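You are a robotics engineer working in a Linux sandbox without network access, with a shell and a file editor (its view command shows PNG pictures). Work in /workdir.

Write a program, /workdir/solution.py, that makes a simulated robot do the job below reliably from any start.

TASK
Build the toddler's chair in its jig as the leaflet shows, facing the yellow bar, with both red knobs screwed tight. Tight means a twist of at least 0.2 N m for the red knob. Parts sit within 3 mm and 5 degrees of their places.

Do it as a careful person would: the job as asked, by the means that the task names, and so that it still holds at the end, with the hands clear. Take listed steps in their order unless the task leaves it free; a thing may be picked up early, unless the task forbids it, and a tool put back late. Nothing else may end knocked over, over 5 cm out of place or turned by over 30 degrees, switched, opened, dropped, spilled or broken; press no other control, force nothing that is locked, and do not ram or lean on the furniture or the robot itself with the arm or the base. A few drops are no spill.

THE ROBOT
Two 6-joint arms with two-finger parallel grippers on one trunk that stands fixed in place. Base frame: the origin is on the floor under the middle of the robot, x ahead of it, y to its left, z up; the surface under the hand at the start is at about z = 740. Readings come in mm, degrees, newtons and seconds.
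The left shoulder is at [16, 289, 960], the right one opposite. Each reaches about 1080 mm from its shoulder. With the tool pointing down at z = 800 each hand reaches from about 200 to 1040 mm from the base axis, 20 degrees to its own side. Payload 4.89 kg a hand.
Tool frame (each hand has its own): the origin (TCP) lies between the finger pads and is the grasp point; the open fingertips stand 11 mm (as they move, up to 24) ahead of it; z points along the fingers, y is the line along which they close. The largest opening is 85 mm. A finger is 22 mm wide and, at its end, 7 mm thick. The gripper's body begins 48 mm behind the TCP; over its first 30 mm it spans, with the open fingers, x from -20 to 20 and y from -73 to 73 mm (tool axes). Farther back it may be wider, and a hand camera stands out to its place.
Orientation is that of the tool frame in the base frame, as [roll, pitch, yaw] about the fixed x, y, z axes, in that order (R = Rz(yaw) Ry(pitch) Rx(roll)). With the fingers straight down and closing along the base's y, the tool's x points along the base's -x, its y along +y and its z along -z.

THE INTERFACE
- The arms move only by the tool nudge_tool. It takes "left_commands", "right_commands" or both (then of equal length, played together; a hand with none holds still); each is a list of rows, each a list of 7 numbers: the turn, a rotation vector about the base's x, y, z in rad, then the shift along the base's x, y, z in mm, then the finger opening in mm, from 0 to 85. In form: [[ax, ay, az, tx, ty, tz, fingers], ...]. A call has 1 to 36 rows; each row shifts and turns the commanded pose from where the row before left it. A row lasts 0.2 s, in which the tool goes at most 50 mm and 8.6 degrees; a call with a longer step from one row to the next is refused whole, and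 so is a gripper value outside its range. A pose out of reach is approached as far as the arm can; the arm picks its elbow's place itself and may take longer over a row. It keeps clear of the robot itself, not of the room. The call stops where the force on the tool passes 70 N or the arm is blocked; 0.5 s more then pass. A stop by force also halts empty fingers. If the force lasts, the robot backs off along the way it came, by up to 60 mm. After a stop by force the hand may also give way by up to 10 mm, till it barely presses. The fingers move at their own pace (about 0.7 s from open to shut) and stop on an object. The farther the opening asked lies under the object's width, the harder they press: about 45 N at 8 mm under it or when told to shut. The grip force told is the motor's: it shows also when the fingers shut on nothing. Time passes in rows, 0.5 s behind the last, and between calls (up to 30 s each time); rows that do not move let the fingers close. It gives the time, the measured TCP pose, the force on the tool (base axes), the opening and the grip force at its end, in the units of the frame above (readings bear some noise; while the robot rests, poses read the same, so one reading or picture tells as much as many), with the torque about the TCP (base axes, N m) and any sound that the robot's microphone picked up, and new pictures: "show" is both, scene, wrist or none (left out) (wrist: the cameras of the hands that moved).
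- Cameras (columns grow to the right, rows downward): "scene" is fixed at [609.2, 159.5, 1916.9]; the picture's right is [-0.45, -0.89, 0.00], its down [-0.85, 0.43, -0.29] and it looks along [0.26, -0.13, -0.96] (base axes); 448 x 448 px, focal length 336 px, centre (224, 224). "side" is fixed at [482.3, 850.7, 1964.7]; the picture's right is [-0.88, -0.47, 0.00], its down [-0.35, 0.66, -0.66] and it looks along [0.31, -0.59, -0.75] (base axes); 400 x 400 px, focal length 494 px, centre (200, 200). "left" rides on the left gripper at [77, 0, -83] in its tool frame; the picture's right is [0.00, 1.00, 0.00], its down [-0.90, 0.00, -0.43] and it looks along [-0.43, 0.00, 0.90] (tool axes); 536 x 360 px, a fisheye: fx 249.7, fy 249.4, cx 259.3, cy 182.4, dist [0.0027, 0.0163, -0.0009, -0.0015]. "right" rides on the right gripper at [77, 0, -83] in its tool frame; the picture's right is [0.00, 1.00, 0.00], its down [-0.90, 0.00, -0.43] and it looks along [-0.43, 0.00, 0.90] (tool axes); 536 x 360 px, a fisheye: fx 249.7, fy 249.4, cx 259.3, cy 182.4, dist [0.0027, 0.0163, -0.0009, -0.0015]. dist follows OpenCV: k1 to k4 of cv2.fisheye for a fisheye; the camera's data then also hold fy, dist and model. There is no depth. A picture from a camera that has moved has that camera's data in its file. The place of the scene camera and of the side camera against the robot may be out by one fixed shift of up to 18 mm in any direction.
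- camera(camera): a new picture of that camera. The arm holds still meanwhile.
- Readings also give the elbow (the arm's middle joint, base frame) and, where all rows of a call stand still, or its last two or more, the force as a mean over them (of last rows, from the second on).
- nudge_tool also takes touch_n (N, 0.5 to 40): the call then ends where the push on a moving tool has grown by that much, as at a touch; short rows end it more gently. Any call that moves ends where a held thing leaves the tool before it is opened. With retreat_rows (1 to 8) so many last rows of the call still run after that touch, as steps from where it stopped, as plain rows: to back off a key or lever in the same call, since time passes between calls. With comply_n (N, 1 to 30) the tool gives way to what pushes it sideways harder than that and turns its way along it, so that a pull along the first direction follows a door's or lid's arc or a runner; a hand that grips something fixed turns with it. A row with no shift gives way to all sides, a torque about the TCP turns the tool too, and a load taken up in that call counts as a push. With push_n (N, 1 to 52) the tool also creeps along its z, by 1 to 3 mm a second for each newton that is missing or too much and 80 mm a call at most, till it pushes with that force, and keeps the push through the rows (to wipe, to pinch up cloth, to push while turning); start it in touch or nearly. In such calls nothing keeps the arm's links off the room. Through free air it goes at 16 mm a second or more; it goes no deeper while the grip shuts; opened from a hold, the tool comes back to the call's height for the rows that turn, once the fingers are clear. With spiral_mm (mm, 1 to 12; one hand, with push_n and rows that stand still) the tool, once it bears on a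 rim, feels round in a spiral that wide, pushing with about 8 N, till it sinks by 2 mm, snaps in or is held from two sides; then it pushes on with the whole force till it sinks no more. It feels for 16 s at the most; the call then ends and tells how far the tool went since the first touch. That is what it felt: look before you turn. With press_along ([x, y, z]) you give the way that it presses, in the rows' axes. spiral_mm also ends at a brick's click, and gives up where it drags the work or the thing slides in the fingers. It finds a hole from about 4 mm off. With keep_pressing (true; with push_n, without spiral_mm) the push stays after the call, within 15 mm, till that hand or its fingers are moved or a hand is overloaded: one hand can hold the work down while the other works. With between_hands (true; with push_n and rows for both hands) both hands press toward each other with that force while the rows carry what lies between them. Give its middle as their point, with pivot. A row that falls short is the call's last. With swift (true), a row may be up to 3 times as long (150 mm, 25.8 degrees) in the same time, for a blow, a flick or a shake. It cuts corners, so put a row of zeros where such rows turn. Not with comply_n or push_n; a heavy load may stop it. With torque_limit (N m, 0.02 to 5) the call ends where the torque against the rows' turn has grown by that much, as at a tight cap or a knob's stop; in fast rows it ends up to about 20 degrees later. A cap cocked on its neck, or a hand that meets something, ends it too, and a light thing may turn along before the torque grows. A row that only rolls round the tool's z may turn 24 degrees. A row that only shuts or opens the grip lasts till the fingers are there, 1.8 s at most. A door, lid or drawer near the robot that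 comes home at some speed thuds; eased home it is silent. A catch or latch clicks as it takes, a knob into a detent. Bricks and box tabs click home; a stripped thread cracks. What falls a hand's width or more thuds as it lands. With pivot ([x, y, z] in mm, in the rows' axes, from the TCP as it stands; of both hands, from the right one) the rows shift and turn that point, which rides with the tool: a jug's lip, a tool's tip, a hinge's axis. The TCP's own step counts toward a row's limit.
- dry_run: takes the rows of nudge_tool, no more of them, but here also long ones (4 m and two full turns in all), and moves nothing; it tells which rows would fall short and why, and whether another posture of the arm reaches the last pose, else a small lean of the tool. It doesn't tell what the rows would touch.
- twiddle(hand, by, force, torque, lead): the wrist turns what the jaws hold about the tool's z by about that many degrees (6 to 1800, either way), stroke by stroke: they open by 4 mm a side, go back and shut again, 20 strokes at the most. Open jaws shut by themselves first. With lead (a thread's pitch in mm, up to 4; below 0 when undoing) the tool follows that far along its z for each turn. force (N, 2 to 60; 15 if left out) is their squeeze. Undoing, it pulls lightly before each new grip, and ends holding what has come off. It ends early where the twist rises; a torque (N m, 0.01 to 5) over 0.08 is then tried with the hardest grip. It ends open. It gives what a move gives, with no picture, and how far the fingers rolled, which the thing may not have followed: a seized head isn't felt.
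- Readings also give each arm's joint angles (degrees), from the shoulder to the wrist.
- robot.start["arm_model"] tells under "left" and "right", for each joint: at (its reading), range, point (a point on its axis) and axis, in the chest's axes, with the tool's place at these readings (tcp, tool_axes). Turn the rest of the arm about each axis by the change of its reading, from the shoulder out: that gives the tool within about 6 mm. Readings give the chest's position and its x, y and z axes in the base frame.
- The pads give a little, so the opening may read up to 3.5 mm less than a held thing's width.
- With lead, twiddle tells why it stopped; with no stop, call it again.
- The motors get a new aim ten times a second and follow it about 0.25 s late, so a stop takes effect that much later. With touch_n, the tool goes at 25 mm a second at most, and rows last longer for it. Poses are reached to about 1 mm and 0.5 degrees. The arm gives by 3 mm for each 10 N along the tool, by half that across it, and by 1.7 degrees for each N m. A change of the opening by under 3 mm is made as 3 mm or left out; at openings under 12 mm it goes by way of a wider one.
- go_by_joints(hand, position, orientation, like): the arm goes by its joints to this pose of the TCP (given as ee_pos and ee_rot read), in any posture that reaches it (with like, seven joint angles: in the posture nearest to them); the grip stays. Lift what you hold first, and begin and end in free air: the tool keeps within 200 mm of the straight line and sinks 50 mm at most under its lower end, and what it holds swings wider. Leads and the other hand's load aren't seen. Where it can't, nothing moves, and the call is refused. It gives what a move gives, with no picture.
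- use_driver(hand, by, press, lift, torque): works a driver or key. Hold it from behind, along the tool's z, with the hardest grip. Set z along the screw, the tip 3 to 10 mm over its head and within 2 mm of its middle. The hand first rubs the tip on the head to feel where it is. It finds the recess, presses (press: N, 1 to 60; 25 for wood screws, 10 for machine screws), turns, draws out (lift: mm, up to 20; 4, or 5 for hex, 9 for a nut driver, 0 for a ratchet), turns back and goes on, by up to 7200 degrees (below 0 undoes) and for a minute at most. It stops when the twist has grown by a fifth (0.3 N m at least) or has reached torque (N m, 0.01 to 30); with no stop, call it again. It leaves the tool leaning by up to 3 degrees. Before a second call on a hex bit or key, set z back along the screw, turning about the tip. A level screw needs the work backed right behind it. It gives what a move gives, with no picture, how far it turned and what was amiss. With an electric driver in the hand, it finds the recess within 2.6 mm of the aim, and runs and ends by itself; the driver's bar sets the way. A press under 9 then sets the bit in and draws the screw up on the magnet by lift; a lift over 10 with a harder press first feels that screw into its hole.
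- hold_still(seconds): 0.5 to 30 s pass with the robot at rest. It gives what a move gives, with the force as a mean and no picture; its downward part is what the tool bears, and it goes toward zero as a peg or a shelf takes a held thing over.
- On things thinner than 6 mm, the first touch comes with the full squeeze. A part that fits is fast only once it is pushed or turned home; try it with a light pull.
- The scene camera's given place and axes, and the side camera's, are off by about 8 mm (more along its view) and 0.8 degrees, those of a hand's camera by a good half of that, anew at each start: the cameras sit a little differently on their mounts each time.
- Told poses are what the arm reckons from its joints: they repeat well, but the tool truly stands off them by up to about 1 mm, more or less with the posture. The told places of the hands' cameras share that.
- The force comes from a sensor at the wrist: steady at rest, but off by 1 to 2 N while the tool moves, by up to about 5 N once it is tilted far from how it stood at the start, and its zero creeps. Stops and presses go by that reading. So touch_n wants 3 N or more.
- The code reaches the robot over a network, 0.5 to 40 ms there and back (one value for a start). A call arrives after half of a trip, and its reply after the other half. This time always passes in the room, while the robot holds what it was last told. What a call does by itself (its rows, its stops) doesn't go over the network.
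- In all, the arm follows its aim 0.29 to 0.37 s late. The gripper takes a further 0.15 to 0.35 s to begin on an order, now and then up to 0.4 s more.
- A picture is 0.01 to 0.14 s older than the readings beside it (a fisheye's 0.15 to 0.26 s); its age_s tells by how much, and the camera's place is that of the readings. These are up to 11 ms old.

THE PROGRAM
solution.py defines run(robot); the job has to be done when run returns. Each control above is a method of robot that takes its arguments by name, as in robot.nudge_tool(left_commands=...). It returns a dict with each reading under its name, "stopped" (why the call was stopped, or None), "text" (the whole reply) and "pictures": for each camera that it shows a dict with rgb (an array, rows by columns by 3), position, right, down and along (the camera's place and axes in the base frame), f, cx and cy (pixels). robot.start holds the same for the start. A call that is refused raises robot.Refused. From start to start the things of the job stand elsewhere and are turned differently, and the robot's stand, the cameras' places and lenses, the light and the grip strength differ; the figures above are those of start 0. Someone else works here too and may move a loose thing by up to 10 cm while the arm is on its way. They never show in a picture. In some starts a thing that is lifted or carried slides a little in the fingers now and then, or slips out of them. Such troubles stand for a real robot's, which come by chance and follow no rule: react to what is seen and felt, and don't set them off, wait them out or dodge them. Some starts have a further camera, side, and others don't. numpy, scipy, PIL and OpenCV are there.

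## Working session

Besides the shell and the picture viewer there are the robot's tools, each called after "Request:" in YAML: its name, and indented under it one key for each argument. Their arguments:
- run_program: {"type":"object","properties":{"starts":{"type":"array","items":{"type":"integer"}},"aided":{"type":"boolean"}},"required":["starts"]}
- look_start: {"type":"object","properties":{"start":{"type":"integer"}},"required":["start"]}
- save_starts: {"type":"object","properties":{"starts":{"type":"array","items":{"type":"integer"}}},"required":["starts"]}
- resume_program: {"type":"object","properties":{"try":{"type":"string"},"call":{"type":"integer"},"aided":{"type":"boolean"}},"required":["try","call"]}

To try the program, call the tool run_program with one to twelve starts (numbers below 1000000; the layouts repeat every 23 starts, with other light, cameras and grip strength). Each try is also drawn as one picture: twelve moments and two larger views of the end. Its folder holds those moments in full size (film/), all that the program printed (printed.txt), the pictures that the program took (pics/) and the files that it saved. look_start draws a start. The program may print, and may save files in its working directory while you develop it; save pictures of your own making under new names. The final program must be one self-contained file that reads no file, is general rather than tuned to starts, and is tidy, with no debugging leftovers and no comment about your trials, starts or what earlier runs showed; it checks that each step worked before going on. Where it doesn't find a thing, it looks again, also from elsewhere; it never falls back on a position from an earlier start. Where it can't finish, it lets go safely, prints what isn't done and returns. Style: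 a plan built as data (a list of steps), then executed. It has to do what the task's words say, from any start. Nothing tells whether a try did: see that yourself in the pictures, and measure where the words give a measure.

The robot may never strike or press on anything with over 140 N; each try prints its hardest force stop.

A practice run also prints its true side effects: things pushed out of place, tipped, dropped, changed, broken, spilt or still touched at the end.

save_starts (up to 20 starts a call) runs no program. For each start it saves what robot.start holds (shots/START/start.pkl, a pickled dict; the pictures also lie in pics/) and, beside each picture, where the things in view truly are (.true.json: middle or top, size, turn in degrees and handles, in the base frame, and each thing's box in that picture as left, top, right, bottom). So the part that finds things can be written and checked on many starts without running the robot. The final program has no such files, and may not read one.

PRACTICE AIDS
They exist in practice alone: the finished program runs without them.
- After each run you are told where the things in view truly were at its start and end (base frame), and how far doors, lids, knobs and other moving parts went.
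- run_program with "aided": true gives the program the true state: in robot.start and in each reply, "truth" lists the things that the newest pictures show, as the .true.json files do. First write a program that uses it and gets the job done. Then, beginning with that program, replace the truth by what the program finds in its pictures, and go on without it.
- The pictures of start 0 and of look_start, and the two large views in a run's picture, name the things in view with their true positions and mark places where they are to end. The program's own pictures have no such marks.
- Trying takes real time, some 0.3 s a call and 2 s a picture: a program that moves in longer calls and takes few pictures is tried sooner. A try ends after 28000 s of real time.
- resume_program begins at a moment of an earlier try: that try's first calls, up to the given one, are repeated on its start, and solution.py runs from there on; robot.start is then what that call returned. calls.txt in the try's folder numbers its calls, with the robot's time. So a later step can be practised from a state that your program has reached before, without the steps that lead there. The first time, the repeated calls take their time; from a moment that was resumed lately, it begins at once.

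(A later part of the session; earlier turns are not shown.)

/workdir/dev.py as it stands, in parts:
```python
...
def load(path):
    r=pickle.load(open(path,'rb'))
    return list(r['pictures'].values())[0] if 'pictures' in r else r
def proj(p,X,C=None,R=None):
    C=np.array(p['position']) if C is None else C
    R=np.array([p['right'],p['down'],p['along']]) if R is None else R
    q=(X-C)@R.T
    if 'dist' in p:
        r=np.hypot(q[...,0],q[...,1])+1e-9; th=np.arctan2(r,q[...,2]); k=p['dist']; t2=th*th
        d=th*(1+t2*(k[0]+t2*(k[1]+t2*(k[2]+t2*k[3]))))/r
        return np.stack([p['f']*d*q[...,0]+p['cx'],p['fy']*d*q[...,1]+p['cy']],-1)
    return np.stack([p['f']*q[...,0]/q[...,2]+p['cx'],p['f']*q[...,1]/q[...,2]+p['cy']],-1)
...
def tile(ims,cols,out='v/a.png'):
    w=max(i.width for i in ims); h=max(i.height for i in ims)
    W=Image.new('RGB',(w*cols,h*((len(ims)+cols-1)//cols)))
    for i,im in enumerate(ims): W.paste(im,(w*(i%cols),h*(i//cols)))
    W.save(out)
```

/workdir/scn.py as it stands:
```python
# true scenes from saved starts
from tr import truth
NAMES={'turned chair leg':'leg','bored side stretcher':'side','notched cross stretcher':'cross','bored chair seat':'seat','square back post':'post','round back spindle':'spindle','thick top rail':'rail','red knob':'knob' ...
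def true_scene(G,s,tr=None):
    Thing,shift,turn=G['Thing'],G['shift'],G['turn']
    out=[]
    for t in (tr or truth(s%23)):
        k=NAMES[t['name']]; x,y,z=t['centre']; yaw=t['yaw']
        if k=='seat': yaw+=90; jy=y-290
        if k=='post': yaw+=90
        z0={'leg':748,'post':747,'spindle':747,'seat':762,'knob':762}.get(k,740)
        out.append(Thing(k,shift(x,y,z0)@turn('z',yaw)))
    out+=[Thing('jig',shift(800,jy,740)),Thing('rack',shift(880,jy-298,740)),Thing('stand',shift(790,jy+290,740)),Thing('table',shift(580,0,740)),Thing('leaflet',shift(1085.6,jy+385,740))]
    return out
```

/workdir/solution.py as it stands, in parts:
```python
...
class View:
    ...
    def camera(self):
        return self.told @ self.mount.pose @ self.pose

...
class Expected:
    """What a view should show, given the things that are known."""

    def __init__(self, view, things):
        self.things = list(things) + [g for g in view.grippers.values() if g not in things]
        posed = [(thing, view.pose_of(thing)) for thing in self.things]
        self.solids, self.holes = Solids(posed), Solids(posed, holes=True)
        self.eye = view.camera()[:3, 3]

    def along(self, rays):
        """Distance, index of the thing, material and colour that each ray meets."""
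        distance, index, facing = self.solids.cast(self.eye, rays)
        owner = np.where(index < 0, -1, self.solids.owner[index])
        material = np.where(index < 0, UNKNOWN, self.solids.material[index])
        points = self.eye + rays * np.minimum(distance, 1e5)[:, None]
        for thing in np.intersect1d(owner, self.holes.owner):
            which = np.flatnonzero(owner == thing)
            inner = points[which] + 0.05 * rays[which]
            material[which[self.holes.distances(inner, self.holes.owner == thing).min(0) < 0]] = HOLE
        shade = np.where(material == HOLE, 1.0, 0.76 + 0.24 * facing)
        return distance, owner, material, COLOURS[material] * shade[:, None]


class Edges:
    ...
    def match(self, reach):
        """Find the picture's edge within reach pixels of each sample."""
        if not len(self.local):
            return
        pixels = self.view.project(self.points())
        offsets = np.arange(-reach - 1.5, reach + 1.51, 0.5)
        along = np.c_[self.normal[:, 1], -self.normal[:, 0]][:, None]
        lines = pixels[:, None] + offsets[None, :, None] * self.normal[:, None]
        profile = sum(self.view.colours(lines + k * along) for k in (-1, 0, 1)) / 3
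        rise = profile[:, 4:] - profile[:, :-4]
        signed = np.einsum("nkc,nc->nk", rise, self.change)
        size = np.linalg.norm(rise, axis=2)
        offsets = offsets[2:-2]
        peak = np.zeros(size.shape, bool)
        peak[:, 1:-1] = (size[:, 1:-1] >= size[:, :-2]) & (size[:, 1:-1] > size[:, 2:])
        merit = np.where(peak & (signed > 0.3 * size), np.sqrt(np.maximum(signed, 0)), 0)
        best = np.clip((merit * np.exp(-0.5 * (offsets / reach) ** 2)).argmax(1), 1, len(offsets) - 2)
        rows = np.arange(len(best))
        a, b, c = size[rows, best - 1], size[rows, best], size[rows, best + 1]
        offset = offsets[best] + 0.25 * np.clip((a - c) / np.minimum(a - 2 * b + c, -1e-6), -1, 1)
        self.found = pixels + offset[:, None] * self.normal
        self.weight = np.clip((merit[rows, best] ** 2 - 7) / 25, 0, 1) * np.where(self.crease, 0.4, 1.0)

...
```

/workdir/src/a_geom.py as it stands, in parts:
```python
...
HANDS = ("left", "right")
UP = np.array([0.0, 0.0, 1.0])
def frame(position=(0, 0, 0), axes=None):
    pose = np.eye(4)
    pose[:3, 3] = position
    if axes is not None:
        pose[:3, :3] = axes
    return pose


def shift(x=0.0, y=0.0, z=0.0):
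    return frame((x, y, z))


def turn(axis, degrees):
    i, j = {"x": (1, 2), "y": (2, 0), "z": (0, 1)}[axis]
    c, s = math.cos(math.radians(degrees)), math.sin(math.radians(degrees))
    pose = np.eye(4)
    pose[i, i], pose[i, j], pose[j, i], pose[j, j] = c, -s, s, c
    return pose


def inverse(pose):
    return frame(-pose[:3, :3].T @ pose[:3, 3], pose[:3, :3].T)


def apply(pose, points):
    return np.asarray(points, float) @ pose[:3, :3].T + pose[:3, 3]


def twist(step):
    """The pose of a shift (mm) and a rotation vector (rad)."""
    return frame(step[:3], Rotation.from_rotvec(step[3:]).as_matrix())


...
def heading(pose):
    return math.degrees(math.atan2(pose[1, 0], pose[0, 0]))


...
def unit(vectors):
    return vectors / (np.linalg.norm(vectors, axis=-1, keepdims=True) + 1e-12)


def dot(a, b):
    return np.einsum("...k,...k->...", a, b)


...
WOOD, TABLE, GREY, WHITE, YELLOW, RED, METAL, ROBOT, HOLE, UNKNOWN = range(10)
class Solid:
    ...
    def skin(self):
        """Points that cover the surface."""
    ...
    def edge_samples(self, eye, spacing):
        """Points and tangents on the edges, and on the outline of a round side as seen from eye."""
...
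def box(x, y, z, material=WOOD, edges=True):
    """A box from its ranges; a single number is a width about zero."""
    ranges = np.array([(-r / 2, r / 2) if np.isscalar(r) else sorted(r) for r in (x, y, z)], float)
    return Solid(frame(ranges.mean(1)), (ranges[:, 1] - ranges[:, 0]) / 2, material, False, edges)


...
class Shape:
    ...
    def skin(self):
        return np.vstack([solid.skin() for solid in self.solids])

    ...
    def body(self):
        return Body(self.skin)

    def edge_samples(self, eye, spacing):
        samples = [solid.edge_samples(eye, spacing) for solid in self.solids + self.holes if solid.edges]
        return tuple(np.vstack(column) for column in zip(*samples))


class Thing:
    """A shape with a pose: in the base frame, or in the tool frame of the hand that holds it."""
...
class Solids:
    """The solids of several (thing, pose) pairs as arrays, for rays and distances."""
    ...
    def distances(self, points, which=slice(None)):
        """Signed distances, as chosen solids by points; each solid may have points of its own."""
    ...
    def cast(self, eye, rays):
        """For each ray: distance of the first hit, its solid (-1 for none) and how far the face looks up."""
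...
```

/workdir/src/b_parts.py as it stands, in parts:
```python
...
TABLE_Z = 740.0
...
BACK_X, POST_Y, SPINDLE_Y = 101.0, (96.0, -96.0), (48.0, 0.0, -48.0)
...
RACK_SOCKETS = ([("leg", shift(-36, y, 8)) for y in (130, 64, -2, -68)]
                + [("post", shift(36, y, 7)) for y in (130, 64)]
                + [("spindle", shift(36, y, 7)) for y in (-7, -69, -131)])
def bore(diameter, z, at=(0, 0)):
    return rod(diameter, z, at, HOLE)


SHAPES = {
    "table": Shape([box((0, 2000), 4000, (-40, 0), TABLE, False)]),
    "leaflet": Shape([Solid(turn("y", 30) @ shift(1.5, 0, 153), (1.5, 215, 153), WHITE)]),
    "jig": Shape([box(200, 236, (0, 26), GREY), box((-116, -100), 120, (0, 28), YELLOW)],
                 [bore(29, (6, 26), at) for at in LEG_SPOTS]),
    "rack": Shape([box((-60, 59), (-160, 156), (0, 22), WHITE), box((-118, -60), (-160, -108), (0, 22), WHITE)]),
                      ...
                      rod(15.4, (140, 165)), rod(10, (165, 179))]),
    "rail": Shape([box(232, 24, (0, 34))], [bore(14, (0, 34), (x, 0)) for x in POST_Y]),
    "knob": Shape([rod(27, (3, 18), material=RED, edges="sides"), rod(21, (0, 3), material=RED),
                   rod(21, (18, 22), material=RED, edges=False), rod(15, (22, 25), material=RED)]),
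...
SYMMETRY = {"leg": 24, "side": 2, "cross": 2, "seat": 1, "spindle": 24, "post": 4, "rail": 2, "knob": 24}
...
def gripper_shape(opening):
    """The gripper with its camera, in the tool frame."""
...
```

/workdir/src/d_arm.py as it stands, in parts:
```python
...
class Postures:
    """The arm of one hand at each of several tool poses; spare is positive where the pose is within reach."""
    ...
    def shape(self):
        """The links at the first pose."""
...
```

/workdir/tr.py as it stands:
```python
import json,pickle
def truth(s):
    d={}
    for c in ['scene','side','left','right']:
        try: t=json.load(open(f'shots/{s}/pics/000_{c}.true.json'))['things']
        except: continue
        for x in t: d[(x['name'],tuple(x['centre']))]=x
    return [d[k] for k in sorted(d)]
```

```bash
cd /workdir && cat > src/c_vision.py <<'E'


# ---------------------------------------------------------------------------
# Vision: the edges of the shapes are fitted to the colour edges of pictures
# ---------------------------------------------------------------------------

# Ranges of log red/green, log blue/green and log green, counted from the colour of the table.
LOOKS = {WOOD: ((0.72, 1.3), (-0.95, -0.03), (-1.0, 9)), TABLE: ((-9, 0.28), (-0.2, 0.08), (-1.8, 0.7)),
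         GREY: ((0.33, 0.7), (0.07, 0.3), (-1.4, 0.4)), WHITE: ((0.55, 0.95), (-0.05, 0.25), (0.0, 9)),
         YELLOW: ((0.6, 1.3), (-9, -0.95), (-0.7, 9)), RED: ((1.45, 9), (-0.6, 0.3), (-3, 1))}
LOOK_SLACK = (0.1, 0.06, 0.4)


class Offset:
    """A small unknown pose: of a tool against its told pose, or of a camera against its told place."""

    def __init__(self):
        self.pose = np.eye(4)


class Camera(Offset):
    table_colour = None


class View:
    """One picture of a hand's camera, with the told tool poses, their offsets and the robot's shape at that moment."""

    def __init__(self, picture, hand, camera, tools, offsets, robot):
        self.picture, self.hand, self.camera = picture, hand, camera
        self.tools, self.offsets, self.robot = tools, offsets, robot
        axes = np.array([picture["right"], picture["down"], picture["along"]], float).T
        self.mount = inverse(tools[hand]) @ frame(picture["position"], Rotation.from_matrix(axes).as_matrix())
        self.light = cv2.GaussianBlur((np.asarray(picture["rgb"], np.float32) / 255) ** 2.2, (0, 0), 0.6)
        red, green, blue = np.log(self.light + 0.004).transpose(2, 0, 1)
        self.colour = np.dstack([red - green, blue - green, green])

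    @functools.cached_property
    def likeness(self):
        """How much each pixel looks like each material."""
        colour = self.colour - self.camera.table_colour
        burnt = self.light[..., 1] > 0.97
        colour[burnt, 1] = np.minimum(colour[burnt, 1], -0.04)
        likeness = np.ones(colour.shape[:2] + (UNKNOWN + 1,), np.float32)
        for material, ranges in LOOKS.items():
            low, high = np.array(ranges, np.float32).T
            beyond = np.maximum(np.maximum(low - colour, colour - high), 0) / np.float32(LOOK_SLACK)
            likeness[..., material] = np.exp(-dot(beyond, beyond))
        return likeness

    def tool(self, hand):
        return np.eye(4) if hand is None else self.tools[hand] @ self.offsets[hand].pose

    def eye(self):
        return self.tool(self.hand) @ self.mount @ self.camera.pose

    def pose_of(self, thing):
        return self.tool(thing.hand) @ thing.pose

    def bend(self, angle):
        return angle * np.polyval([*self.picture["dist"][::-1], 1.0], np.minimum(angle, 1.5) ** 2)

    def project(self, points):
        p, local = self.picture, apply(inverse(self.eye()), points)
        radius = np.hypot(local[..., 0], local[..., 1]) + 1e-9
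        scale = self.bend(np.arctan2(radius, local[..., 2])) / radius
        return local[..., :2] * scale[..., None] * (p["f"], p["fy"]) + (p["cx"], p["cy"])

    def rays(self, pixels):
        p, angles = self.picture, np.linspace(0, 1.5, 150)
        flat = (pixels - (p["cx"], p["cy"])) / (p["f"], p["fy"])
        angle = np.interp(np.linalg.norm(flat, axis=-1), self.bend(angles), angles)[..., None]
        return np.concatenate([np.sin(angle) * unit(flat), np.cos(angle)], -1) @ self.eye()[:3, :3].T

    def covers(self, pixels, margin=4):
        (height, width), x, y = self.light.shape[:2], pixels[..., 0], pixels[..., 1]
        in_circle = np.hypot(x - self.picture["cx"], y - self.picture["cy"]) < 1.04 * self.picture["f"] - margin
        return in_circle & (x >= margin) & (y >= margin) & (x < width - 1 - margin) & (y < height - 1 - margin)

    def looks_like(self, pixels, material):
        height, width = self.light.shape[:2]
        x, y = np.clip(pixels[..., 0] + 0.5, 0, width - 1), np.clip(pixels[..., 1] + 0.5, 0, height - 1)
        return self.likeness[y.astype(int), x.astype(int), material]


def sample(image, pixels):
    """The image at a two-dimensional array of pixels."""
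    return cv2.remap(image, np.asarray(pixels, np.float32), None, cv2.INTER_LINEAR, borderMode=cv2.BORDER_REPLICATE)


class Expected:
    """What a view should show, given the things that are known."""

    def __init__(self, view, things):
        self.things = list(things) + view.robot
        posed = [(thing, view.pose_of(thing)) for thing in self.things]
        self.solids, self.holes = Solids(posed), Solids(posed, holes=True)
        self.eye = view.eye()[:3, 3]

    def along(self, rays):
        """Distance, index of the thing, material and shade that each ray meets."""
        distance, index, facing = self.solids.cast(self.eye, rays)
        owner = np.where(index < 0, -1, self.solids.owner[index])
        material = np.where(index < 0, UNKNOWN, self.solids.material[index])
        points = self.eye + rays * (np.minimum(distance, 1e5)[:, None] + 0.05)
        for thing in np.intersect1d(owner, self.holes.owner):
            which = np.flatnonzero(owner == thing)
            material[which[self.holes.distances(points[which], self.holes.owner == thing).min(0) < 0]] = HOLE
        return distance, owner, material, np.where(material == HOLE, -2.0, facing)


class Edges:
    """Samples of those edges of a thing that a view should show clearly, and where the picture has them."""

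    def __init__(self, view, thing, expected):
        self.view, self.thing = view, thing
        pose, eye, focal = view.pose_of(thing), expected.eye, view.picture["f"]
        spacing = 4 * max(np.linalg.norm(apply(pose, thing.shape.body.middle) - eye), 110) / focal
        local, tangents = thing.shape.edge_samples(apply(inverse(pose), eye), min(spacing, 8.0))
        keep = view.covers(view.project(apply(pose, local)))
        local, tangents = local[keep], tangents[keep] @ pose[:3, :3].T
        points = apply(pose, local)
        distance, rays = np.linalg.norm(points - eye, axis=1), unit(points - eye)
        across = unit(np.cross(rays, tangents))
        probes = unit(rays + np.array([-1.2, 1.2, -3.2, 3.2])[:, None, None] / focal * across).reshape(-1, 3)
        far, owner, material, shade = (a.reshape(4, -1) for a in expected.along(probes))
        own, slack = owner[:2] == expected.things.index(thing), 5 + 5 * distance / focal
        on_hole = (material[:2] == HOLE).any(0)
        by_shade = (material[0] == material[1]) | on_hole
        keep = (far[:2] > distance - slack).all(0) & (own & (far[:2] < distance + slack)).any(0)
        keep &= ((material[:2] == material[2:]) & (np.abs(shade[:2] - shade[2:]) < 0.5)).all(0)
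        keep &= (material != ROBOT).all(0) & (own.all(0) | ~on_hole)
        keep &= ~by_shade | (np.abs(shade[1] - shade[0]) > 0.5)
        self.local, self.materials, self.on_hole = local[keep], material[:2, keep], on_hole[keep]
        self.brighter = np.where(by_shade, np.sign(shade[1] - shade[0]), 0)[keep]
        self.is_crease = (own.all(0) & (material[0] == material[1]))[keep]
        self.found, self.weight = view.project(points[keep]), np.zeros(keep.sum())
        way = unit(view.project(points[keep] + 0.1 * tangents[keep]) - self.found)
        self.normal = np.c_[-way[:, 1], way[:, 0]]
        self.normal *= np.sign(dot(view.project(points[keep] + 0.1 * across[keep]) - self.found, self.normal))[:, None]

    def points(self):
        return apply(self.view.pose_of(self.thing), self.local)

    def merit(self, pixels):
        """How much the picture looks like each sample's edge at these pixels (places by samples)."""
        before, behind = pixels - 2.3 * self.normal, pixels + 2.3 * self.normal
        change = np.sqrt(sample(self.view.light, behind)) - np.sqrt(sample(self.view.light, before))
        contrast = np.where(self.brighter == 0, np.linalg.norm(change, axis=-1), 0.58 * self.brighter * change.sum(-1))
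        fits = [0.12 + 0.88 * self.view.looks_like(side, material) for side, material in zip((before, behind), self.materials)]
        return np.sqrt(np.clip(contrast / 0.25, 0, 1)) * fits[0] * fits[1]

    def match(self, reach):
        """Find the picture's edge within reach pixels of each sample."""
        pixels = self.view.project(self.points())
        offsets = np.arange(-reach - 1.5, reach + 1.51, 0.5)
        lines = pixels + offsets[:, None, None] * self.normal
        profile = sum(sample(self.view.light, lines + k * self.normal[:, ::-1] * (1, -1)) for k in (-1, 0, 1))
        rise, offsets = np.linalg.norm(profile[4:] - profile[:-4], axis=2), offsets[3:-3]
        before, here, behind = rise[:-2], rise[1:-1], rise[2:]
        merit = np.where((here >= before) & (here > behind), self.merit(lines[3:-3]), 0)
        best = (merit * np.exp(-0.5 * (offsets[:, None] / reach) ** 2)).argmax(0), np.arange(len(pixels))
        summit = np.clip((before - behind) / np.minimum(before - 2 * here + behind, -1e-6), -1, 1)[best]
        self.found = pixels + (offsets[best[0]] + 0.25 * summit)[:, None] * self.normal
        self.weight = np.clip((merit[best] - 0.2) / 0.5, 0, 1) * np.where(self.is_crease, 0.5, 1.0)

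    def misses(self):
        return dot(self.view.project(self.points()) - self.found, self.normal)

    def confirmed(self):
        return (np.abs(self.misses()) < 1.3) & (self.weight > 0.05)

    def movers(self):
        """What moves these samples in the picture: (owner, its pivot in the base frame, sign)."""
        view, thing = self.view, self.thing
        movers = [(thing, view.tool(thing.hand) @ pivot_of(thing), 1), (view.camera, view.tool(view.hand) @ view.mount, -1),
                  (view.offsets[view.hand], view.tools[view.hand], -1)]
        return movers + ([(view.offsets[thing.hand], view.tools[thing.hand], 1)] if thing.hand else [])


def edges_of(views, chosen, things):
    expected = [Expected(view, things) for view in views]
    edges = [Edges(view, thing, scene) for view, scene in zip(views, expected) for thing in chosen]
    return [e for e in edges if len(e.local)]


def support(edges, thing):
    """The share of a thing's edge samples that the pictures confirm, and their number."""
    confirmed = np.concatenate([e.confirmed() for e in edges if e.thing is thing] + [[]])
    return confirmed.sum() / (len(confirmed) + 3), len(confirmed)


def pivot_of(owner):
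    """A loose thing turns about its middle and the base's axes, all else about the frame that carries it."""
    is_loose = isinstance(owner, Thing) and owner.hand is None
    return frame(apply(owner.pose, owner.shape.body.middle)) if is_loose else np.eye(4)


def spreads(x=0.0, y=0.0, z=0.0, roll=0.0, pitch=0.0, yaw=0.0):
    """How far a pose may be off along and about its pivot's axes; zero holds it fixed."""
    return np.array([x, y, z, *np.radians([roll, pitch, yaw])])


def fit(views, chosen, free, things, reaches=(7, 4, 2.5)):
    """Move the poses in free (owner: spreads) till the chosen things match the views; returns their edges."""
    columns = {owner: slice(6 * k, 6 * k + 6) for k, owner in enumerate(free)}
    sigma = np.concatenate(list(free.values()))
    moved, edges = np.zeros(len(sigma)), []
    for reach in reaches:
        edges = edges_of(views, chosen, things)
        for e in edges:
            e.match(reach)
        for scale in (0.6, 0.35, 0.2):
            system, pull = np.eye(len(sigma)), -moved
            for e in edges:
                points = e.points()
                nudged = e.view.project(points + 0.02 * np.vstack([np.zeros(3), np.eye(3)])[:, None])
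                slope, miss = dot(nudged[1:] - nudged[0], e.normal).T / 0.02, dot(nudged[0] - e.found, e.normal)
                jacobian = np.zeros((len(points), len(sigma)))
                for owner, pivot, sign in e.movers():
                    if owner in columns:
                        own = sign * slope @ pivot[:3, :3]
                        jacobian[:, columns[owner]] += np.c_[own, np.cross(apply(inverse(pivot), points), own)]
                weight = e.weight / (1 + (miss / max(0.9, scale * reach)) ** 2) ** 2
                jacobian *= sigma
                system += jacobian.T @ (weight[:, None] * jacobian)
                pull -= jacobian.T @ (weight * miss)
            step = np.linalg.solve(system, pull)
            moved += step
            for owner in free:
                pivot = pivot_of(owner)
                owner.pose = pivot @ twist((step * sigma)[columns[owner]]) @ inverse(pivot) @ owner.pose
    return edges


def sweep(views, thing, things, steps):
    """Move the thing by the step (shift and rotation vector about its pivot) that suits the pictures best."""
    pivot = pivot_of(thing)
    moves = np.tile(np.eye(4), (len(steps), 1, 1))
    moves[:, :3, :3], moves[:, :3, 3] = Rotation.from_rotvec(steps[:, 3:]).as_matrix(), steps[:, :3]
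    poses, score = pivot @ moves @ inverse(pivot) @ thing.pose, np.zeros(len(steps))
    for e in edges_of(views, [thing], things):
        for start in range(0, len(poses), 1000):
            placed = e.view.tool(thing.hand) @ poses[start:start + 1000]
            pixels = e.view.project(e.local @ placed[:, :3, :3].transpose(0, 2, 1) + placed[:, None, :3, 3])
            score[start:start + 1000] += (e.merit(pixels) * e.view.covers(pixels)).sum(1)
    thing.pose = poses[score.argmax()]


def grid(extent, step):
    """All steps within extent (spreads) at the given spacing."""
    axes = [np.linspace(-e, e, 1 + 2 * round(e / s)) if e else [0.0] for e, s in zip(extent, step)]
    return np.array(list(itertools.product(*axes)))
E
cat > lib.py <<'E'
import glob,pickle,time
for _f in sorted(glob.glob('/workdir/src/[a-y]_*.py')): exec(compile(open(_f).read(),_f,'exec'))
from PIL import Image, ImageDraw
from dev import tile
import scn
def true_scene(s,tr=None): return scn.true_scene(globals(),s,tr)
def mkview(pic,cam,state,cams,offsets=None):
    tools={h:frame(state[h+'_ee_pos'],Rotation.from_euler('xyz',state[h+'_ee_rot'],degrees=True).as_matrix()) for h in HANDS}
    robot=[Thing('robot',np.eye(4),gripper_shape(round(max(0,state[h+'_finger_gap']))),h) for h in HANDS]+[Thing('robot',np.eye(4),Postures(h,tools[h]).shape()) for h in HANDS]
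    return View(pic,cam,cams[cam],tools,offsets or {h:Offset() for h in HANDS},robot)
def loadview(path,cams):
    r=pickle.load(open(path,'rb')); cam=list(r['pictures'])[0]
    return mkview(r['pictures'][cam],cam,r['state'],cams)
def survey(s,run='017'):
    cams={h:Camera() for h in HANDS}
    views=[mkview(*list(r['pictures'].items())[0][::-1],r['state'],cams) for r in pickle.load(open(f'runs/{run}_start{s}/survey.pkl','rb'))]
    return cams,views
def T(kind,x,y,z,yaw=0): return Thing(kind,shift(x,y,z)@turn('z',yaw))
def pstr(P): return '%s rpy%s'%(P[:3,3].round(2),Rotation.from_matrix(P[:3,:3]).as_euler('xyz',degrees=True).round(2))
def overlay(view,edges,sc=2,crop=None,label=''):
    im=Image.fromarray(np.asarray(view.picture['rgb'])); im=im.resize((int(im.width*sc),int(im.height*sc)),Image.BICUBIC); d=ImageDraw.Draw(im)
    for e in edges:
        if e.view is not view or not len(e.local): continue
        px=(view.project(e.points())+0.5)*sc; m=e.misses()
        for p,mi,w in zip(px,m,e.weight):
            c=(0,0,255) if w<0.05 else (0,255,0) if abs(mi)<0.6 else (255,140,0) if abs(mi)<1.3 else (255,0,0)
            d.rectangle([p[0]-1,p[1]-1,p[0],p[1]],fill=c)
    if crop: im=im.crop([c*sc for c in crop])
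    im=im.rotate(180)
    ImageDraw.Draw(im).text((4,4),label,fill=(255,0,255))
    return im
np.set_printoptions(suppress=True,linewidth=170,precision=2)
E
cat > t/f1.py <<'E'
from lib import *
import sys
for s in map(int,sys.argv[1:]):
    cams,views=survey(s); things=true_scene(s)
    spots=np.stack(np.meshgrid(np.arange(620,1100,12),np.arange(-500,500,12),[TABLE_Z]),-1)[:,:,0]
    for h in HANDS:
        c=np.vstack([sample(v.colour,v.project(spots))[v.covers(v.project(spots))] for v in views if v.hand==h])
        c=c[c[:,0]<np.percentile(c[:,0],60)]; cams[h].table_colour=np.median(c,0); print(h,cams[h].table_colour)
    t=time.time()
    big=[x for x in things if x.kind in('jig','seat','rack')]
    fit(views,big,{c:spreads(4,4,4,.6,.6,.6) for c in cams.values()},things,(10,6,4))
    print(time.time()-t)
    ch=[x for x in things if x.kind not in('table','stand')]
    free={c:spreads(4,4,4,.6,.6,.6) for c in cams.values()}
    free.update({v.offsets[v.hand]:spreads(.5,.5,.5,.08,.08,.08) for v in views})
    free.update({x:spreads(3,3,0,0,0,2) for x in ch}); p0={x:x.pose.copy() for x in ch}
    E=fit(views,ch,free,things,(4,2.5,2.5)); print(time.time()-t)
    for h in HANDS: print(h,pstr(cams[h].pose))
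    for x in ch: print(x.kind,(x.pose-p0[x])[:2,3],round(heading(x.pose)-heading(p0[x]),2),'%.2f %d'%support(E,x),end=' | ')
    print()
tile([overlay(views[i],E,1.5) for i in(0,2,3,5,7,8)],2)
E
./py t/f1.py 0 10
```

```text
left [-0.77 -0.18 -1.12]
right [-0.69 -0.16 -1.32]
0.8913054466247559
2.951828956604004
left [ 2.48  0.35 -6.56] rpy[-0.43  0.31 -0.18]
right [-2.95 -1.56  1.06] rpy[-0.44 -0.3  -0.1 ]
seat [-0.01  1.81] -0.05 0.96 1534 | side [-0.15  0.12] -0.1 0.87 668 | side [-0.62  0.79] 0.47 0.93 517 | cross [0.13 1.37] -0.39 0.89 844 | knob [-0.33 -0.06] -0.0 0.83 90 | knob [-0.28 -0.02] -0.0 0.78 98 | spindle [-0.44  0.09] 0.0 0.83 280 | spindle [-0.32  0.2 ] 0.0 0.86 256 | spindle [-0.14  0.13] 0.0 0.93 316 | post [0.05 0.65] -3.25 0.89 416 | post [0.37 0.31] -0.88 0.90 512 | rail [-0.07  1.47] -0.11 0.98 858 | leg [-0.24  0.28] 0.0 0.83 186 | leg [-0.12  0.51] 0.0 0.94 171 | leg [0.1  0.46] -0.0 0.91 244 | leg [-0.04  0.75] 0.0 0.90 291 | jig [-0.41  1.06] -0.01 0.75 2402 | rack [-0.09  0.27] 0.14 0.90 754 | leaflet [0.02 0.79] 0.04 0.84 2014 | 
left [-0.77 -0.   -1.19]
right [-0.82  0.02 -1.01]
0.8540551662445068
2.8889007568359375
left [-4.01  0.77 -1.16] rpy[-0.19  0.24 -0.02]
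right [-2.08  0.95  9.59] rpy[ 0.69 -0.17  0.28]
seat [0.26 0.66] -0.06 0.99 1554 | side [-0.12 -0.  ] 0.33 0.89 904 | side [-0.55 -0.69] -0.54 0.88 423 | cross [ 0.28 -0.34] -0.42 0.93 715 | knob [-0.29 -0.78] 0.0 0.80 90 | knob [-0.66 -1.08] 0.0 0.65 46 | spindle [-0.51 -0.77] 0.0 0.87 269 | spindle [-0.23 -0.67] 0.0 0.91 243 | spindle [-0.03 -0.81] -0.0 0.92 318 | post [-0.1  -0.19] -2.86 0.91 365 | post [ 0.75 -0.95] -1.23 0.91 485 | rail [0.13 0.77] -0.48 0.99 756 | leg [-0.28 -0.65] 0.0 0.79 185 | leg [-0.21 -0.31] -0.0 0.91 178 | leg [ 0.1  -0.51] -0.0 0.93 236 | leg [ 0.02 -0.21] -0.0 0.91 304 | jig [-0.27 -0.09] -0.06 0.78 2397 | rack [-0.17 -0.72] 0.04 0.88 769 | leaflet [-11.2  -21.25] -0.9 0.83 2080 | 
```

View /workdir/v/a.png

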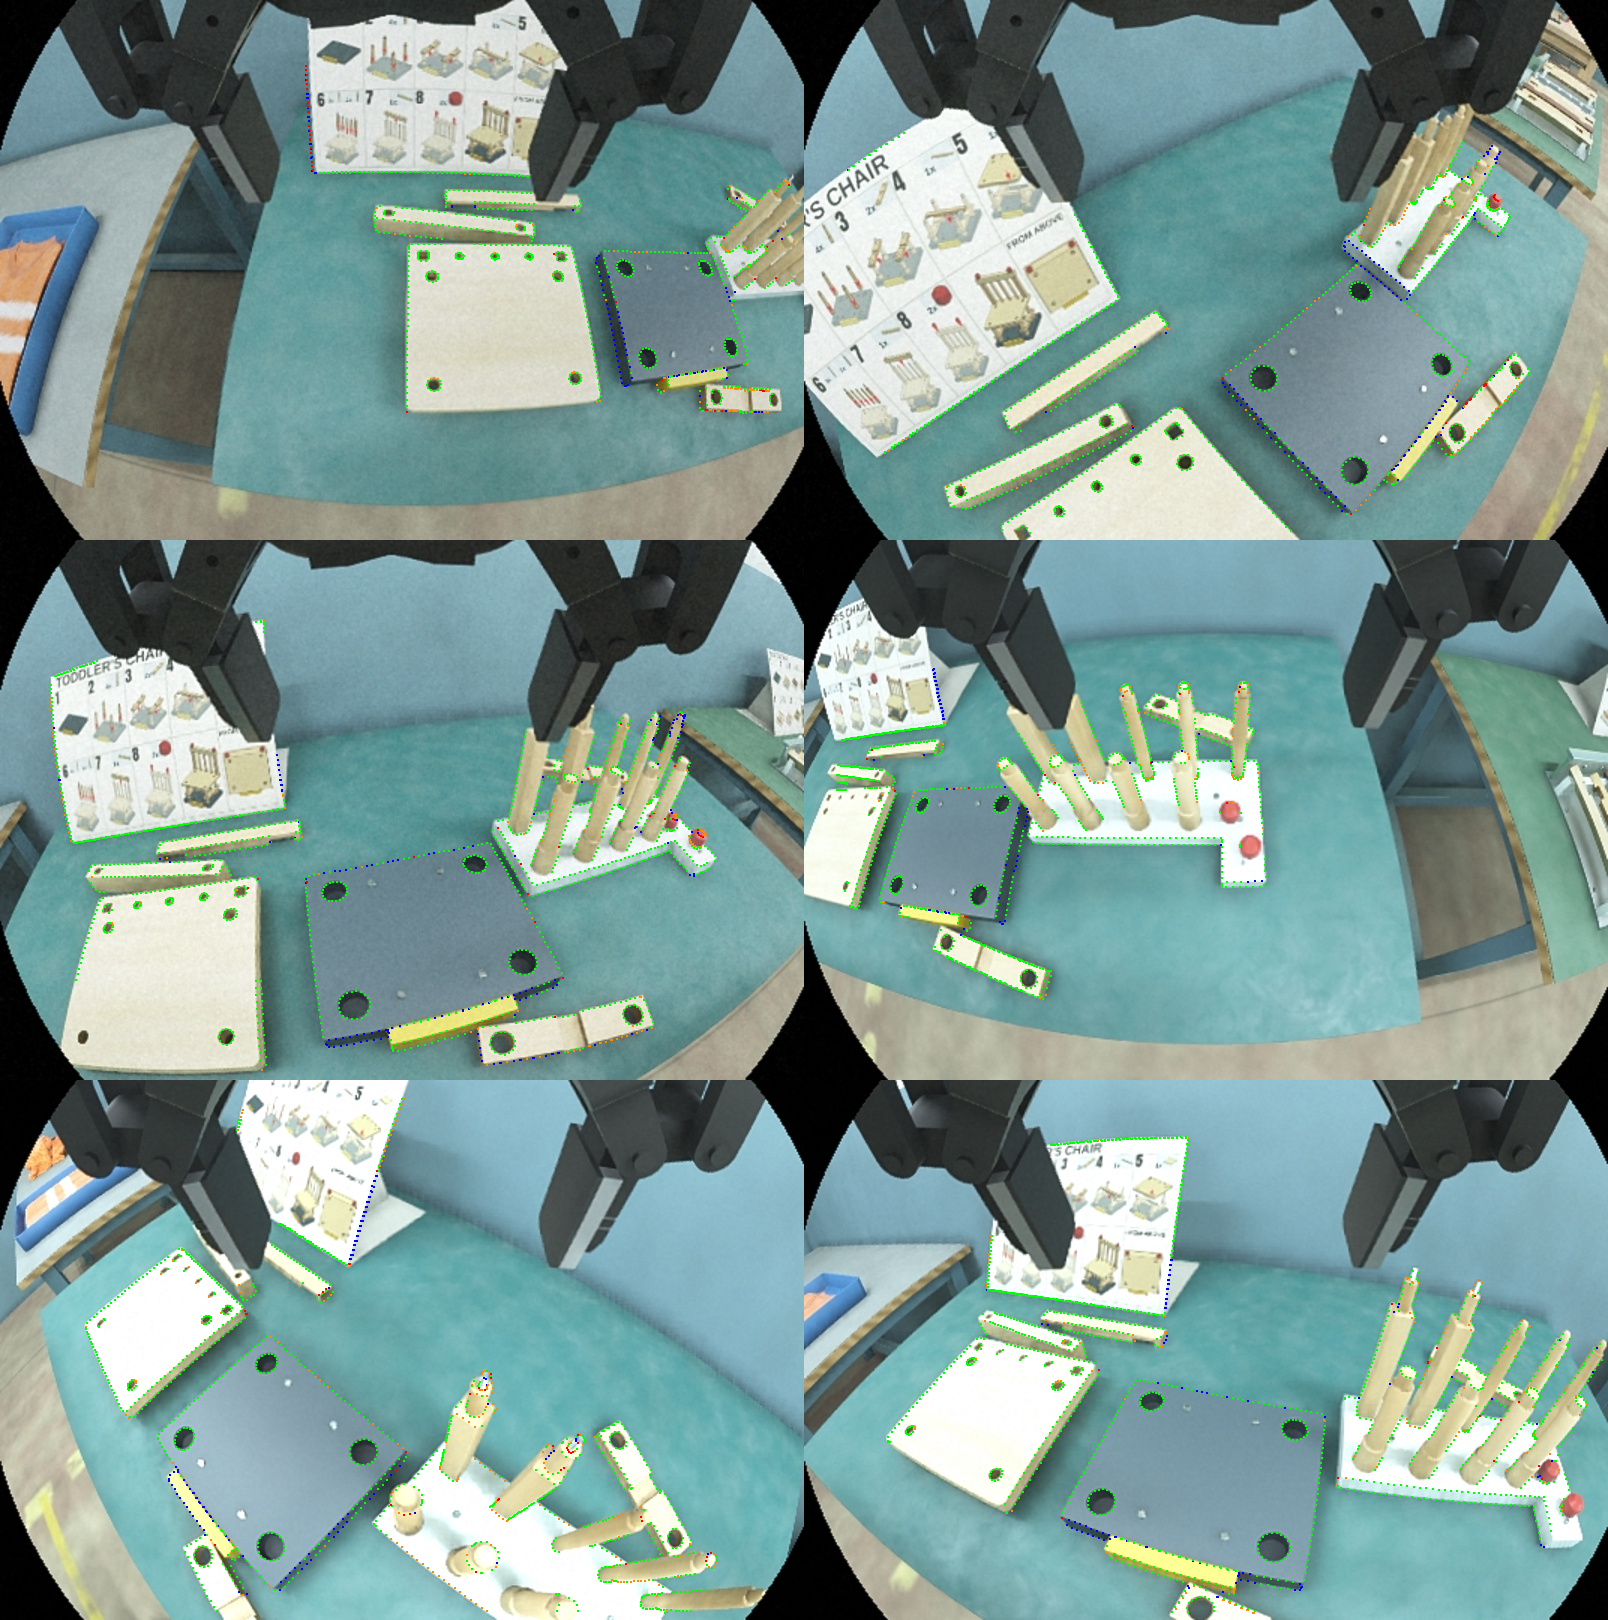

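```bash
cd /workdir && python - <<'E'
import re
s=open('src/b_parts.py').read()
s=s.replace('''    "rail": Shape([box(232, 24, (0, 34))], [bore(14, (0, 34), (x, 0)) for x in POST_Y]),''','''    "rail": Shape([box(232, 24, (0, 34))],
                  [bore(14, (0, 34), (x, 0)) for x in POST_Y] + [bore(11, (0, 15), (x, 0)) for x in SPINDLE_Y]),''')
s=s.replace('''"leaflet": Shape([Solid(turn("y", 30) @ shift(1.5, 0, 153), (1.5, 215, 153), WHITE)]),''','''"leaflet": Shape([Solid(turn("y", 30) @ shift(1.5, 0, 153), (1.5, 215, 153), WHITE),
                      box((2, 150), 426, (0, 1), WHITE, False)]),''')
open('src/b_parts.py','w').write(s)
E
cat > src/e_search.py <<'E'


# ---------------------------------------------------------------------------
# Search: where on a level does a thing lie?
# ---------------------------------------------------------------------------

CELL = 3.0
LEVEL = np.stack(np.meshgrid(np.arange(480, 1230, CELL), np.arange(-780, 780, CELL), [0.0]), -1)[:, :, 0]


def table_colour(views):
    """The colour of the least reddish large area on the table's level."""
    spots = LEVEL[60:-60:4, 50:-40:4] + TABLE_Z * UP
    colours = np.vstack([sample(v.colour, v.project(spots))[v.covers(v.project(spots))] for v in views])
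    return np.median(colours[colours[:, 0] < np.percentile(colours[:, 0], 5) + 0.5], 0)


def level_map(views, things, material, z):
    """For each spot of a level: how much it looks like the material, and how well it is seen past known things."""
    total, count = np.zeros(LEVEL.shape[:2]), np.zeros(LEVEL.shape[:2])
    for view in views:
        height, width = view.light.shape[:2]
        rays = view.rays(np.stack(np.meshgrid(np.arange(0, width, 4), np.arange(0, height, 4)), -1))
        distance, _, known, _ = Expected(view, things).along(rays.reshape(-1, 3))
        distance = np.where(known == material, 0, np.where(known == TABLE, 1e4, np.minimum(distance, 1e4)))
        distance = cv2.erode(distance.reshape(rays.shape[:2]).astype(np.float32), np.ones((2, 2)))
        pixels, away = view.project(LEVEL + z * UP), np.linalg.norm(LEVEL + z * UP - view.eye()[:3, 3], axis=2)
        weight = (view.covers(pixels) & (sample(distance, pixels / 4 + 0.5) > away - 4)) * (400 / away) ** 2
        total += weight * view.looks_like(pixels, material)
        count += weight
    return np.float32(total / (count + 0.1)), np.float32(count / (count + 0.1))


def table_top(views, things):
    """The table, as far as its colour reaches to the front and to the sides."""
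    share = level_map(views, things, TABLE, TABLE_Z)[0] > 0.5
    labels, stats = cv2.connectedComponentsWithStats(share.astype(np.uint8))[1:3]
    x, y, _ = LEVEL[labels == 1 + stats[1:, cv2.CC_STAT_AREA].argmax()].T
    front, sides = np.percentile(x, 0.5) - 4, np.percentile(y, (0.5, 99.5))
    return Thing("table", np.eye(4), Shape([box((front, front + 700), sides, (TABLE_Z - 40, TABLE_Z), TABLE, False)]))


def resting(kind, tip, floor):
    """The pose of a thing that rests on a floor, tipped by a rotation, with its middle over the origin."""
    shape = SHAPES[kind]
    middle = apply(tip, shape.body.middle)
    return shift(-middle[0], -middle[1], floor - apply(tip, shape.skin)[:, 2].min()) @ tip


def placings(kind, rest, views, things, count):
    """The likeliest poses of a resting thing, from how its cross-section matches a level map."""
    shape = SHAPES[kind]
    heights = apply(rest, shape.skin)[:, 2]
    z = heights.min() + (np.ptp(heights) / 2 if np.ptp(heights) < 50 else 18)
    looks, seen = level_map(views, things, shape.solids[0].material, z)
    reach = np.arange(-1, 1.001, 1 / math.ceil((shape.body.radius + 20) / CELL))
    reach *= CELL * (len(reach) // 2)
    spots = np.stack(np.meshgrid(reach, reach, [z]), -1).reshape(-1, 3)
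    upright = rest[2, 2] > 0.99
    yaws = np.arange(0, 360 / SYMMETRY.get(kind, 1) if upright else 360, 4 if np.ptp(spots[:, 0]) > 90 else 30)
    scores = []
    for yaw in yaws:
        gaps = Solids([(Thing(kind, rest), turn("z", yaw) @ rest)]).distances(spots).min(0).reshape(len(reach), -1)
        inside, ring = gaps < 1, (gaps > 5) & (gaps < 17)
        scores.append(cv2.filter2D(looks - 0.3 * seen, -1, inside / inside.sum(), borderType=cv2.BORDER_CONSTANT)
                      - cv2.filter2D(looks, -1, 0.7 * ring / ring.sum(), borderType=cv2.BORDER_CONSTANT))
    scores, poses = np.array(scores), []
    while len(poses) < count and scores.max() > 0.08:
        k, row, column = np.unravel_index(scores.argmax(), scores.shape)
        poses.append(frame(LEVEL[row, column]) @ turn("z", yaws[k]) @ rest)
        alike = np.minimum(np.abs(yaws - yaws[k]), yaws[-1] - np.abs(yaws - yaws[k])) < 30
        scores[alike, max(row - 12, 0):row + 13, max(column - 12, 0):column + 13] = 0
    return poses


def find(kind, rests, views, things, also_free=None):
    """The thing of this kind that the views confirm best, with its share of confirmed edges.

    The poses in also_free (owner: spreads) are fitted along with it.
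    """
    also_free = also_free or {}
    before = {owner: owner.pose for owner in also_free}
    best = (0.0, None, before)
    for pose in [pose for rest in rests for pose in placings(kind, rest, views, things, 4)]:
        thing = Thing(kind, pose)
        edges = fit(views, [thing], {thing: spreads(8, 8, yaw=5), **also_free}, things + [thing], (11, 7, 4, 2.5))
        share, count = support(edges, thing)
        if share > best[0] and count > 15:
            best = (share, thing, {owner: owner.pose for owner in also_free})
        for owner in also_free:
            owner.pose = before[owner]
    for owner in also_free:
        owner.pose = best[2][owner]
    return best[1], best[0]
E
cat > t/f2.py <<'E'
from lib import *
import sys
I=np.eye(4)
for s in map(int,sys.argv[1:]):
    cams,views=survey(s); truth=true_scene(s); t=time.time()
    for h in HANDS: cams[h].table_colour=table_colour([v for v in views if v.hand==h])
    things=[table_top(views,[])]; print(s,[c.table_colour for c in cams.values()],things[0].shape.skin.min(0),things[0].shape.skin.max(0))
    mounts={c:spreads(4,4,4,.5,.5,.5) for c in cams.values()}
    def show(x,sh):
        if x is None: print('NONE'); return
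        y=min([k for k in truth if k.kind==x.kind],key=lambda k:np.linalg.norm((k.pose-x.pose)[:3,3]))
        print(x.kind,'%.2f'%sh,(x.pose-y.pose)[:2,3].round(1),round((heading(x.pose)-heading(y.pose)+90)%180-90,1),'%.0fs'%(time.time()-t),end=' | ')
    for kind,floor in (('seat',762),('jig',740),('rack',740)):
        x,sh=find(kind,[resting(kind,I,floor)],views,things,mounts); show(x,sh); things.append(x)
    things+=[Thing(k,things[-1].pose@p) for k,p in RACK_SOCKETS]
    free=dict(mounts); free.update({x:spreads(5,5,yaw=3) for x in things[1:]})
    free.update({v.offsets[v.hand]:spreads(.5,.5,.5,.08,.08,.08) for v in views})
    E=fit(views,things[1:],free,things,(6,4,2.5))
    print()
    for x in things[1:4]: show(x,support(E,x)[0])
    for h in HANDS: print(h,pstr(cams[h].pose),end=' ')
    print()
    for kind,floor in (('leaflet',740),('rail',740),('cross',740),('side',740),('side',740),('knob',762),('knob',762)):
        x,sh=find(kind,[resting(kind,I,floor)],views,things); show(x,sh)
        if x: things.append(x)
    print()
E
./py t/f2.py 0 10 2 > /tmp/o1 2>&1 & ./py t/f2.py 22 14 12 > /tmp/o2 2>&1; wait; cat /tmp/o1 /tmp/o2
```

```text
0 [array([-0.85, -0.18, -1.06], dtype=float32), array([-0.79, -0.16, -1.26], dtype=float32)] [ 569. -615.  700.] [1269.  666.  740.]
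seat 0.88 [1.2 1.1] -0.0 3s | jig 0.77 [0.5 1.2] -0.0 5s | rack 0.65 [0.2 1.1] 0.0 8s | 
seat 0.87 [0.7 2. ] -0.1 9s | jig 0.78 [0.  1.3] -0.1 9s | rack 0.92 [0.1 0.4] 0.1 9s | left [ 2.72  0.55 -6.36] rpy[-0.46  0.29 -0.12] right [-2.55 -1.76  1.02] rpy[-0.51 -0.34 -0.07] 
leaflet 0.08 [  3.  -38.3] 2.9 11s | rail 0.70 [0.6 1.6] -0.1 13s | cross 0.37 [0.6 1.1] -0.3 14s | side 0.88 [-0.5  1.4] 0.4 16s | side 0.77 [0.1 0.5] -0.1 17s | knob 0.81 [-0.2  0.1] 89.0 17s | knob 0.77 [-0.3  0.3] -90.0 18s | 
10 [array([-0.86, -0.01, -1.11], dtype=float32), array([-0.91,  0.02, -0.95], dtype=float32)] [ 569. -747.  700.] [1269.  717.  740.]
seat 0.92 [ 0.8 -0.6] -0.1 3s | jig 0.78 [-0.1 -0.4] -0.1 5s | rack 0.66 [-0.8 -0.8] -0.2 7s | 
seat 0.91 [0.6 0.2] -0.2 8s | jig 0.80 [-0.3 -0.4] -0.1 8s | rack 0.93 [-0.7 -1.2] -0.1 8s | left [-3.96  1.06 -0.86] rpy[-0.19  0.16  0.06] right [-2.06  1.18  9.42] rpy[ 0.76 -0.21  0.32] 
leaflet 0.08 [ -5.6 -66.5] 2.0 11s | rail 0.48 [0.4 0.1] -0.5 12s | cross 0.33 [-362.  -318.5] -11.6 14s | side 0.86 [-1.1 -1.3] -0.6 15s | side 0.14 [366.3 365.1] 11.4 16s | knob 0.78 [-0.8 -1.1] 86.0 17s | knob 0.69 [-1.2 -1.8] 86.0 17s | 
2 [array([-0.88, -0.1 , -1.21], dtype=float32), array([-0.89, -0.07, -1.12], dtype=float32)] [ 569. -561.  700.] [1269.  750.  740.]
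seat 0.91 [-0.2 -1.4] -0.0 3s | jig 0.80 [-1.1 -0.8] -0.0 4s | rack 0.70 [-1.2  0.4] 0.1 6s | 
seat 0.91 [-0.5  0. ] -0.1 7s | jig 0.82 [-0.9 -0.6] -0.1 7s | rack 0.91 [-1.  -1.2] 0.0 7s | left [1.79 2.8  0.69] rpy[0.2  0.14 0.06] right [ 8.18 -5.98 -3.03] rpy[ 0.7  -0.39 -0.19] 
leaflet 0.11 [ 21.8 -89.7] 6.3 10s | rail 0.63 [ 0.2 -0. ] -0.5 11s | cross 0.34 [-391.5 -541.1] -5.1 12s | side 0.80 [-0.8 -1.3] -0.5 14s | side 0.43 [  32.1 -579.7] -86.7 15s | knob 0.84 [-1.2 -1.4] -86.0 16s | knob 0.79 [-1.2 -1.2] 89.0 16s | 
22 [array([-0.71, -0.24, -1.27], dtype=float32), array([-0.81, -0.23, -1.44], dtype=float32)] [ 575. -549.  700.] [1275.  774.  740.]
seat 0.81 [ 0.1 -0.3] 0.1 3s | jig 0.77 [-0.3  0. ] 0.1 5s | rack 0.67 [-0.1  0.2] 0.1 7s | 
seat 0.81 [-1.   0.7] 0.1 9s | jig 0.79 [-1.   0.2] 0.1 9s | rack 0.89 [-0.2 -0.3] 0.1 9s | left [ 6.71 -3.03 -2.88] rpy[ 0.57 -0.3  -0.  ] right [-2.57 -2.38 -2.57] rpy[ 0.39 -0.36 -0.13] 
leaflet 0.07 [ -12.  -101.4] 5.2 11s | rail 0.34 [-180.1 -128.4] 62.1 13s | cross 0.45 [ 191.7 -193.7] 14.9 14s | side 0.84 [-0.7 -0.5] 0.3 16s | side 0.37 [-175.5    3.6] -41.2 17s | knob 0.90 [ 0.3 -0.8] 86.0 18s | knob 0.86 [ 0.4 -0.2] 89.0 18s | 
14 [array([-0.9 , -0.04, -1.07], dtype=float32), array([-0.86, -0.07, -1.19], dtype=float32)] [ 569. -702.  700.] [1269.  600.  740.]
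seat 0.97 [-0.  -0.1] 0.1 3s | jig 0.82 [-0.5 -0.2] -0.1 5s | rack 0.16 [284.4 941.6] 0.3 7s | 
seat 0.97 [-0.2  0.1] -0.0 8s | jig 0.82 [-0.5 -0.4] -0.0 8s | rack 0.07 [285.7 942.5] -1.8 8s | left [ 3.02 -3.05  3.24] rpy[-0.58 -0.24  0.05] right [ 0.4  -1.09 -0.26] rpy[ 0.1  -0.08  0.08] 
leaflet 0.09 [-35.6 -11.1] 11.0 11s | rail 0.37 [-0.3  0.5] 0.2 12s | cross 0.84 [ 0.3 -0.5] 0.3 14s | side 0.88 [-0.4 -2.2] 0.0 15s | side 0.86 [ 0.4 -0.5] 0.0 16s | knob 0.18 [-3.1 -4. ] 77.0 17s | knob 0.08 [ 1.2 -3.1] -89.0 17s | 
12 [array([-0.76, -0.15, -1.21], dtype=float32), array([-0.69, -0.23, -1.3 ], dtype=float32)] [ 572. -600.  700.] [1272.  714.  740.]
seat 0.86 [-0.2  0.4] 0.1 3s | jig 0.80 [0.1 0.5] 0.1 5s | rack 0.68 [0.4 0.5] 0.1 6s | 
seat 0.86 [-0.4  1. ] 0.1 8s | jig 0.83 [-0.4  0.5] 0.0 8s | rack 0.93 [ 0.  -0.1] 0.1 8s | left [  2.34   3.23 -11.94] rpy[ 0.32 -0.14  0.34] right [-1.03  0.01  2.78] rpy[ 0.08 -0.18 -0.17] 
leaflet 0.06 [ 7.3 76.2] -5.0 10s | rail 0.67 [-265.  -854.6] -76.2 11s | cross 0.47 [ 114.1 -391.1] -16.7 12s | side 0.94 [-0.3 -0.3] -0.2 14s | side 0.89 [-0.  -0.5] -0.4 15s | knob 0.84 [-0.2 -0.3] 83.0 16s | knob 0.84 [-0.6 -0.3] 88.0 16s | 
```

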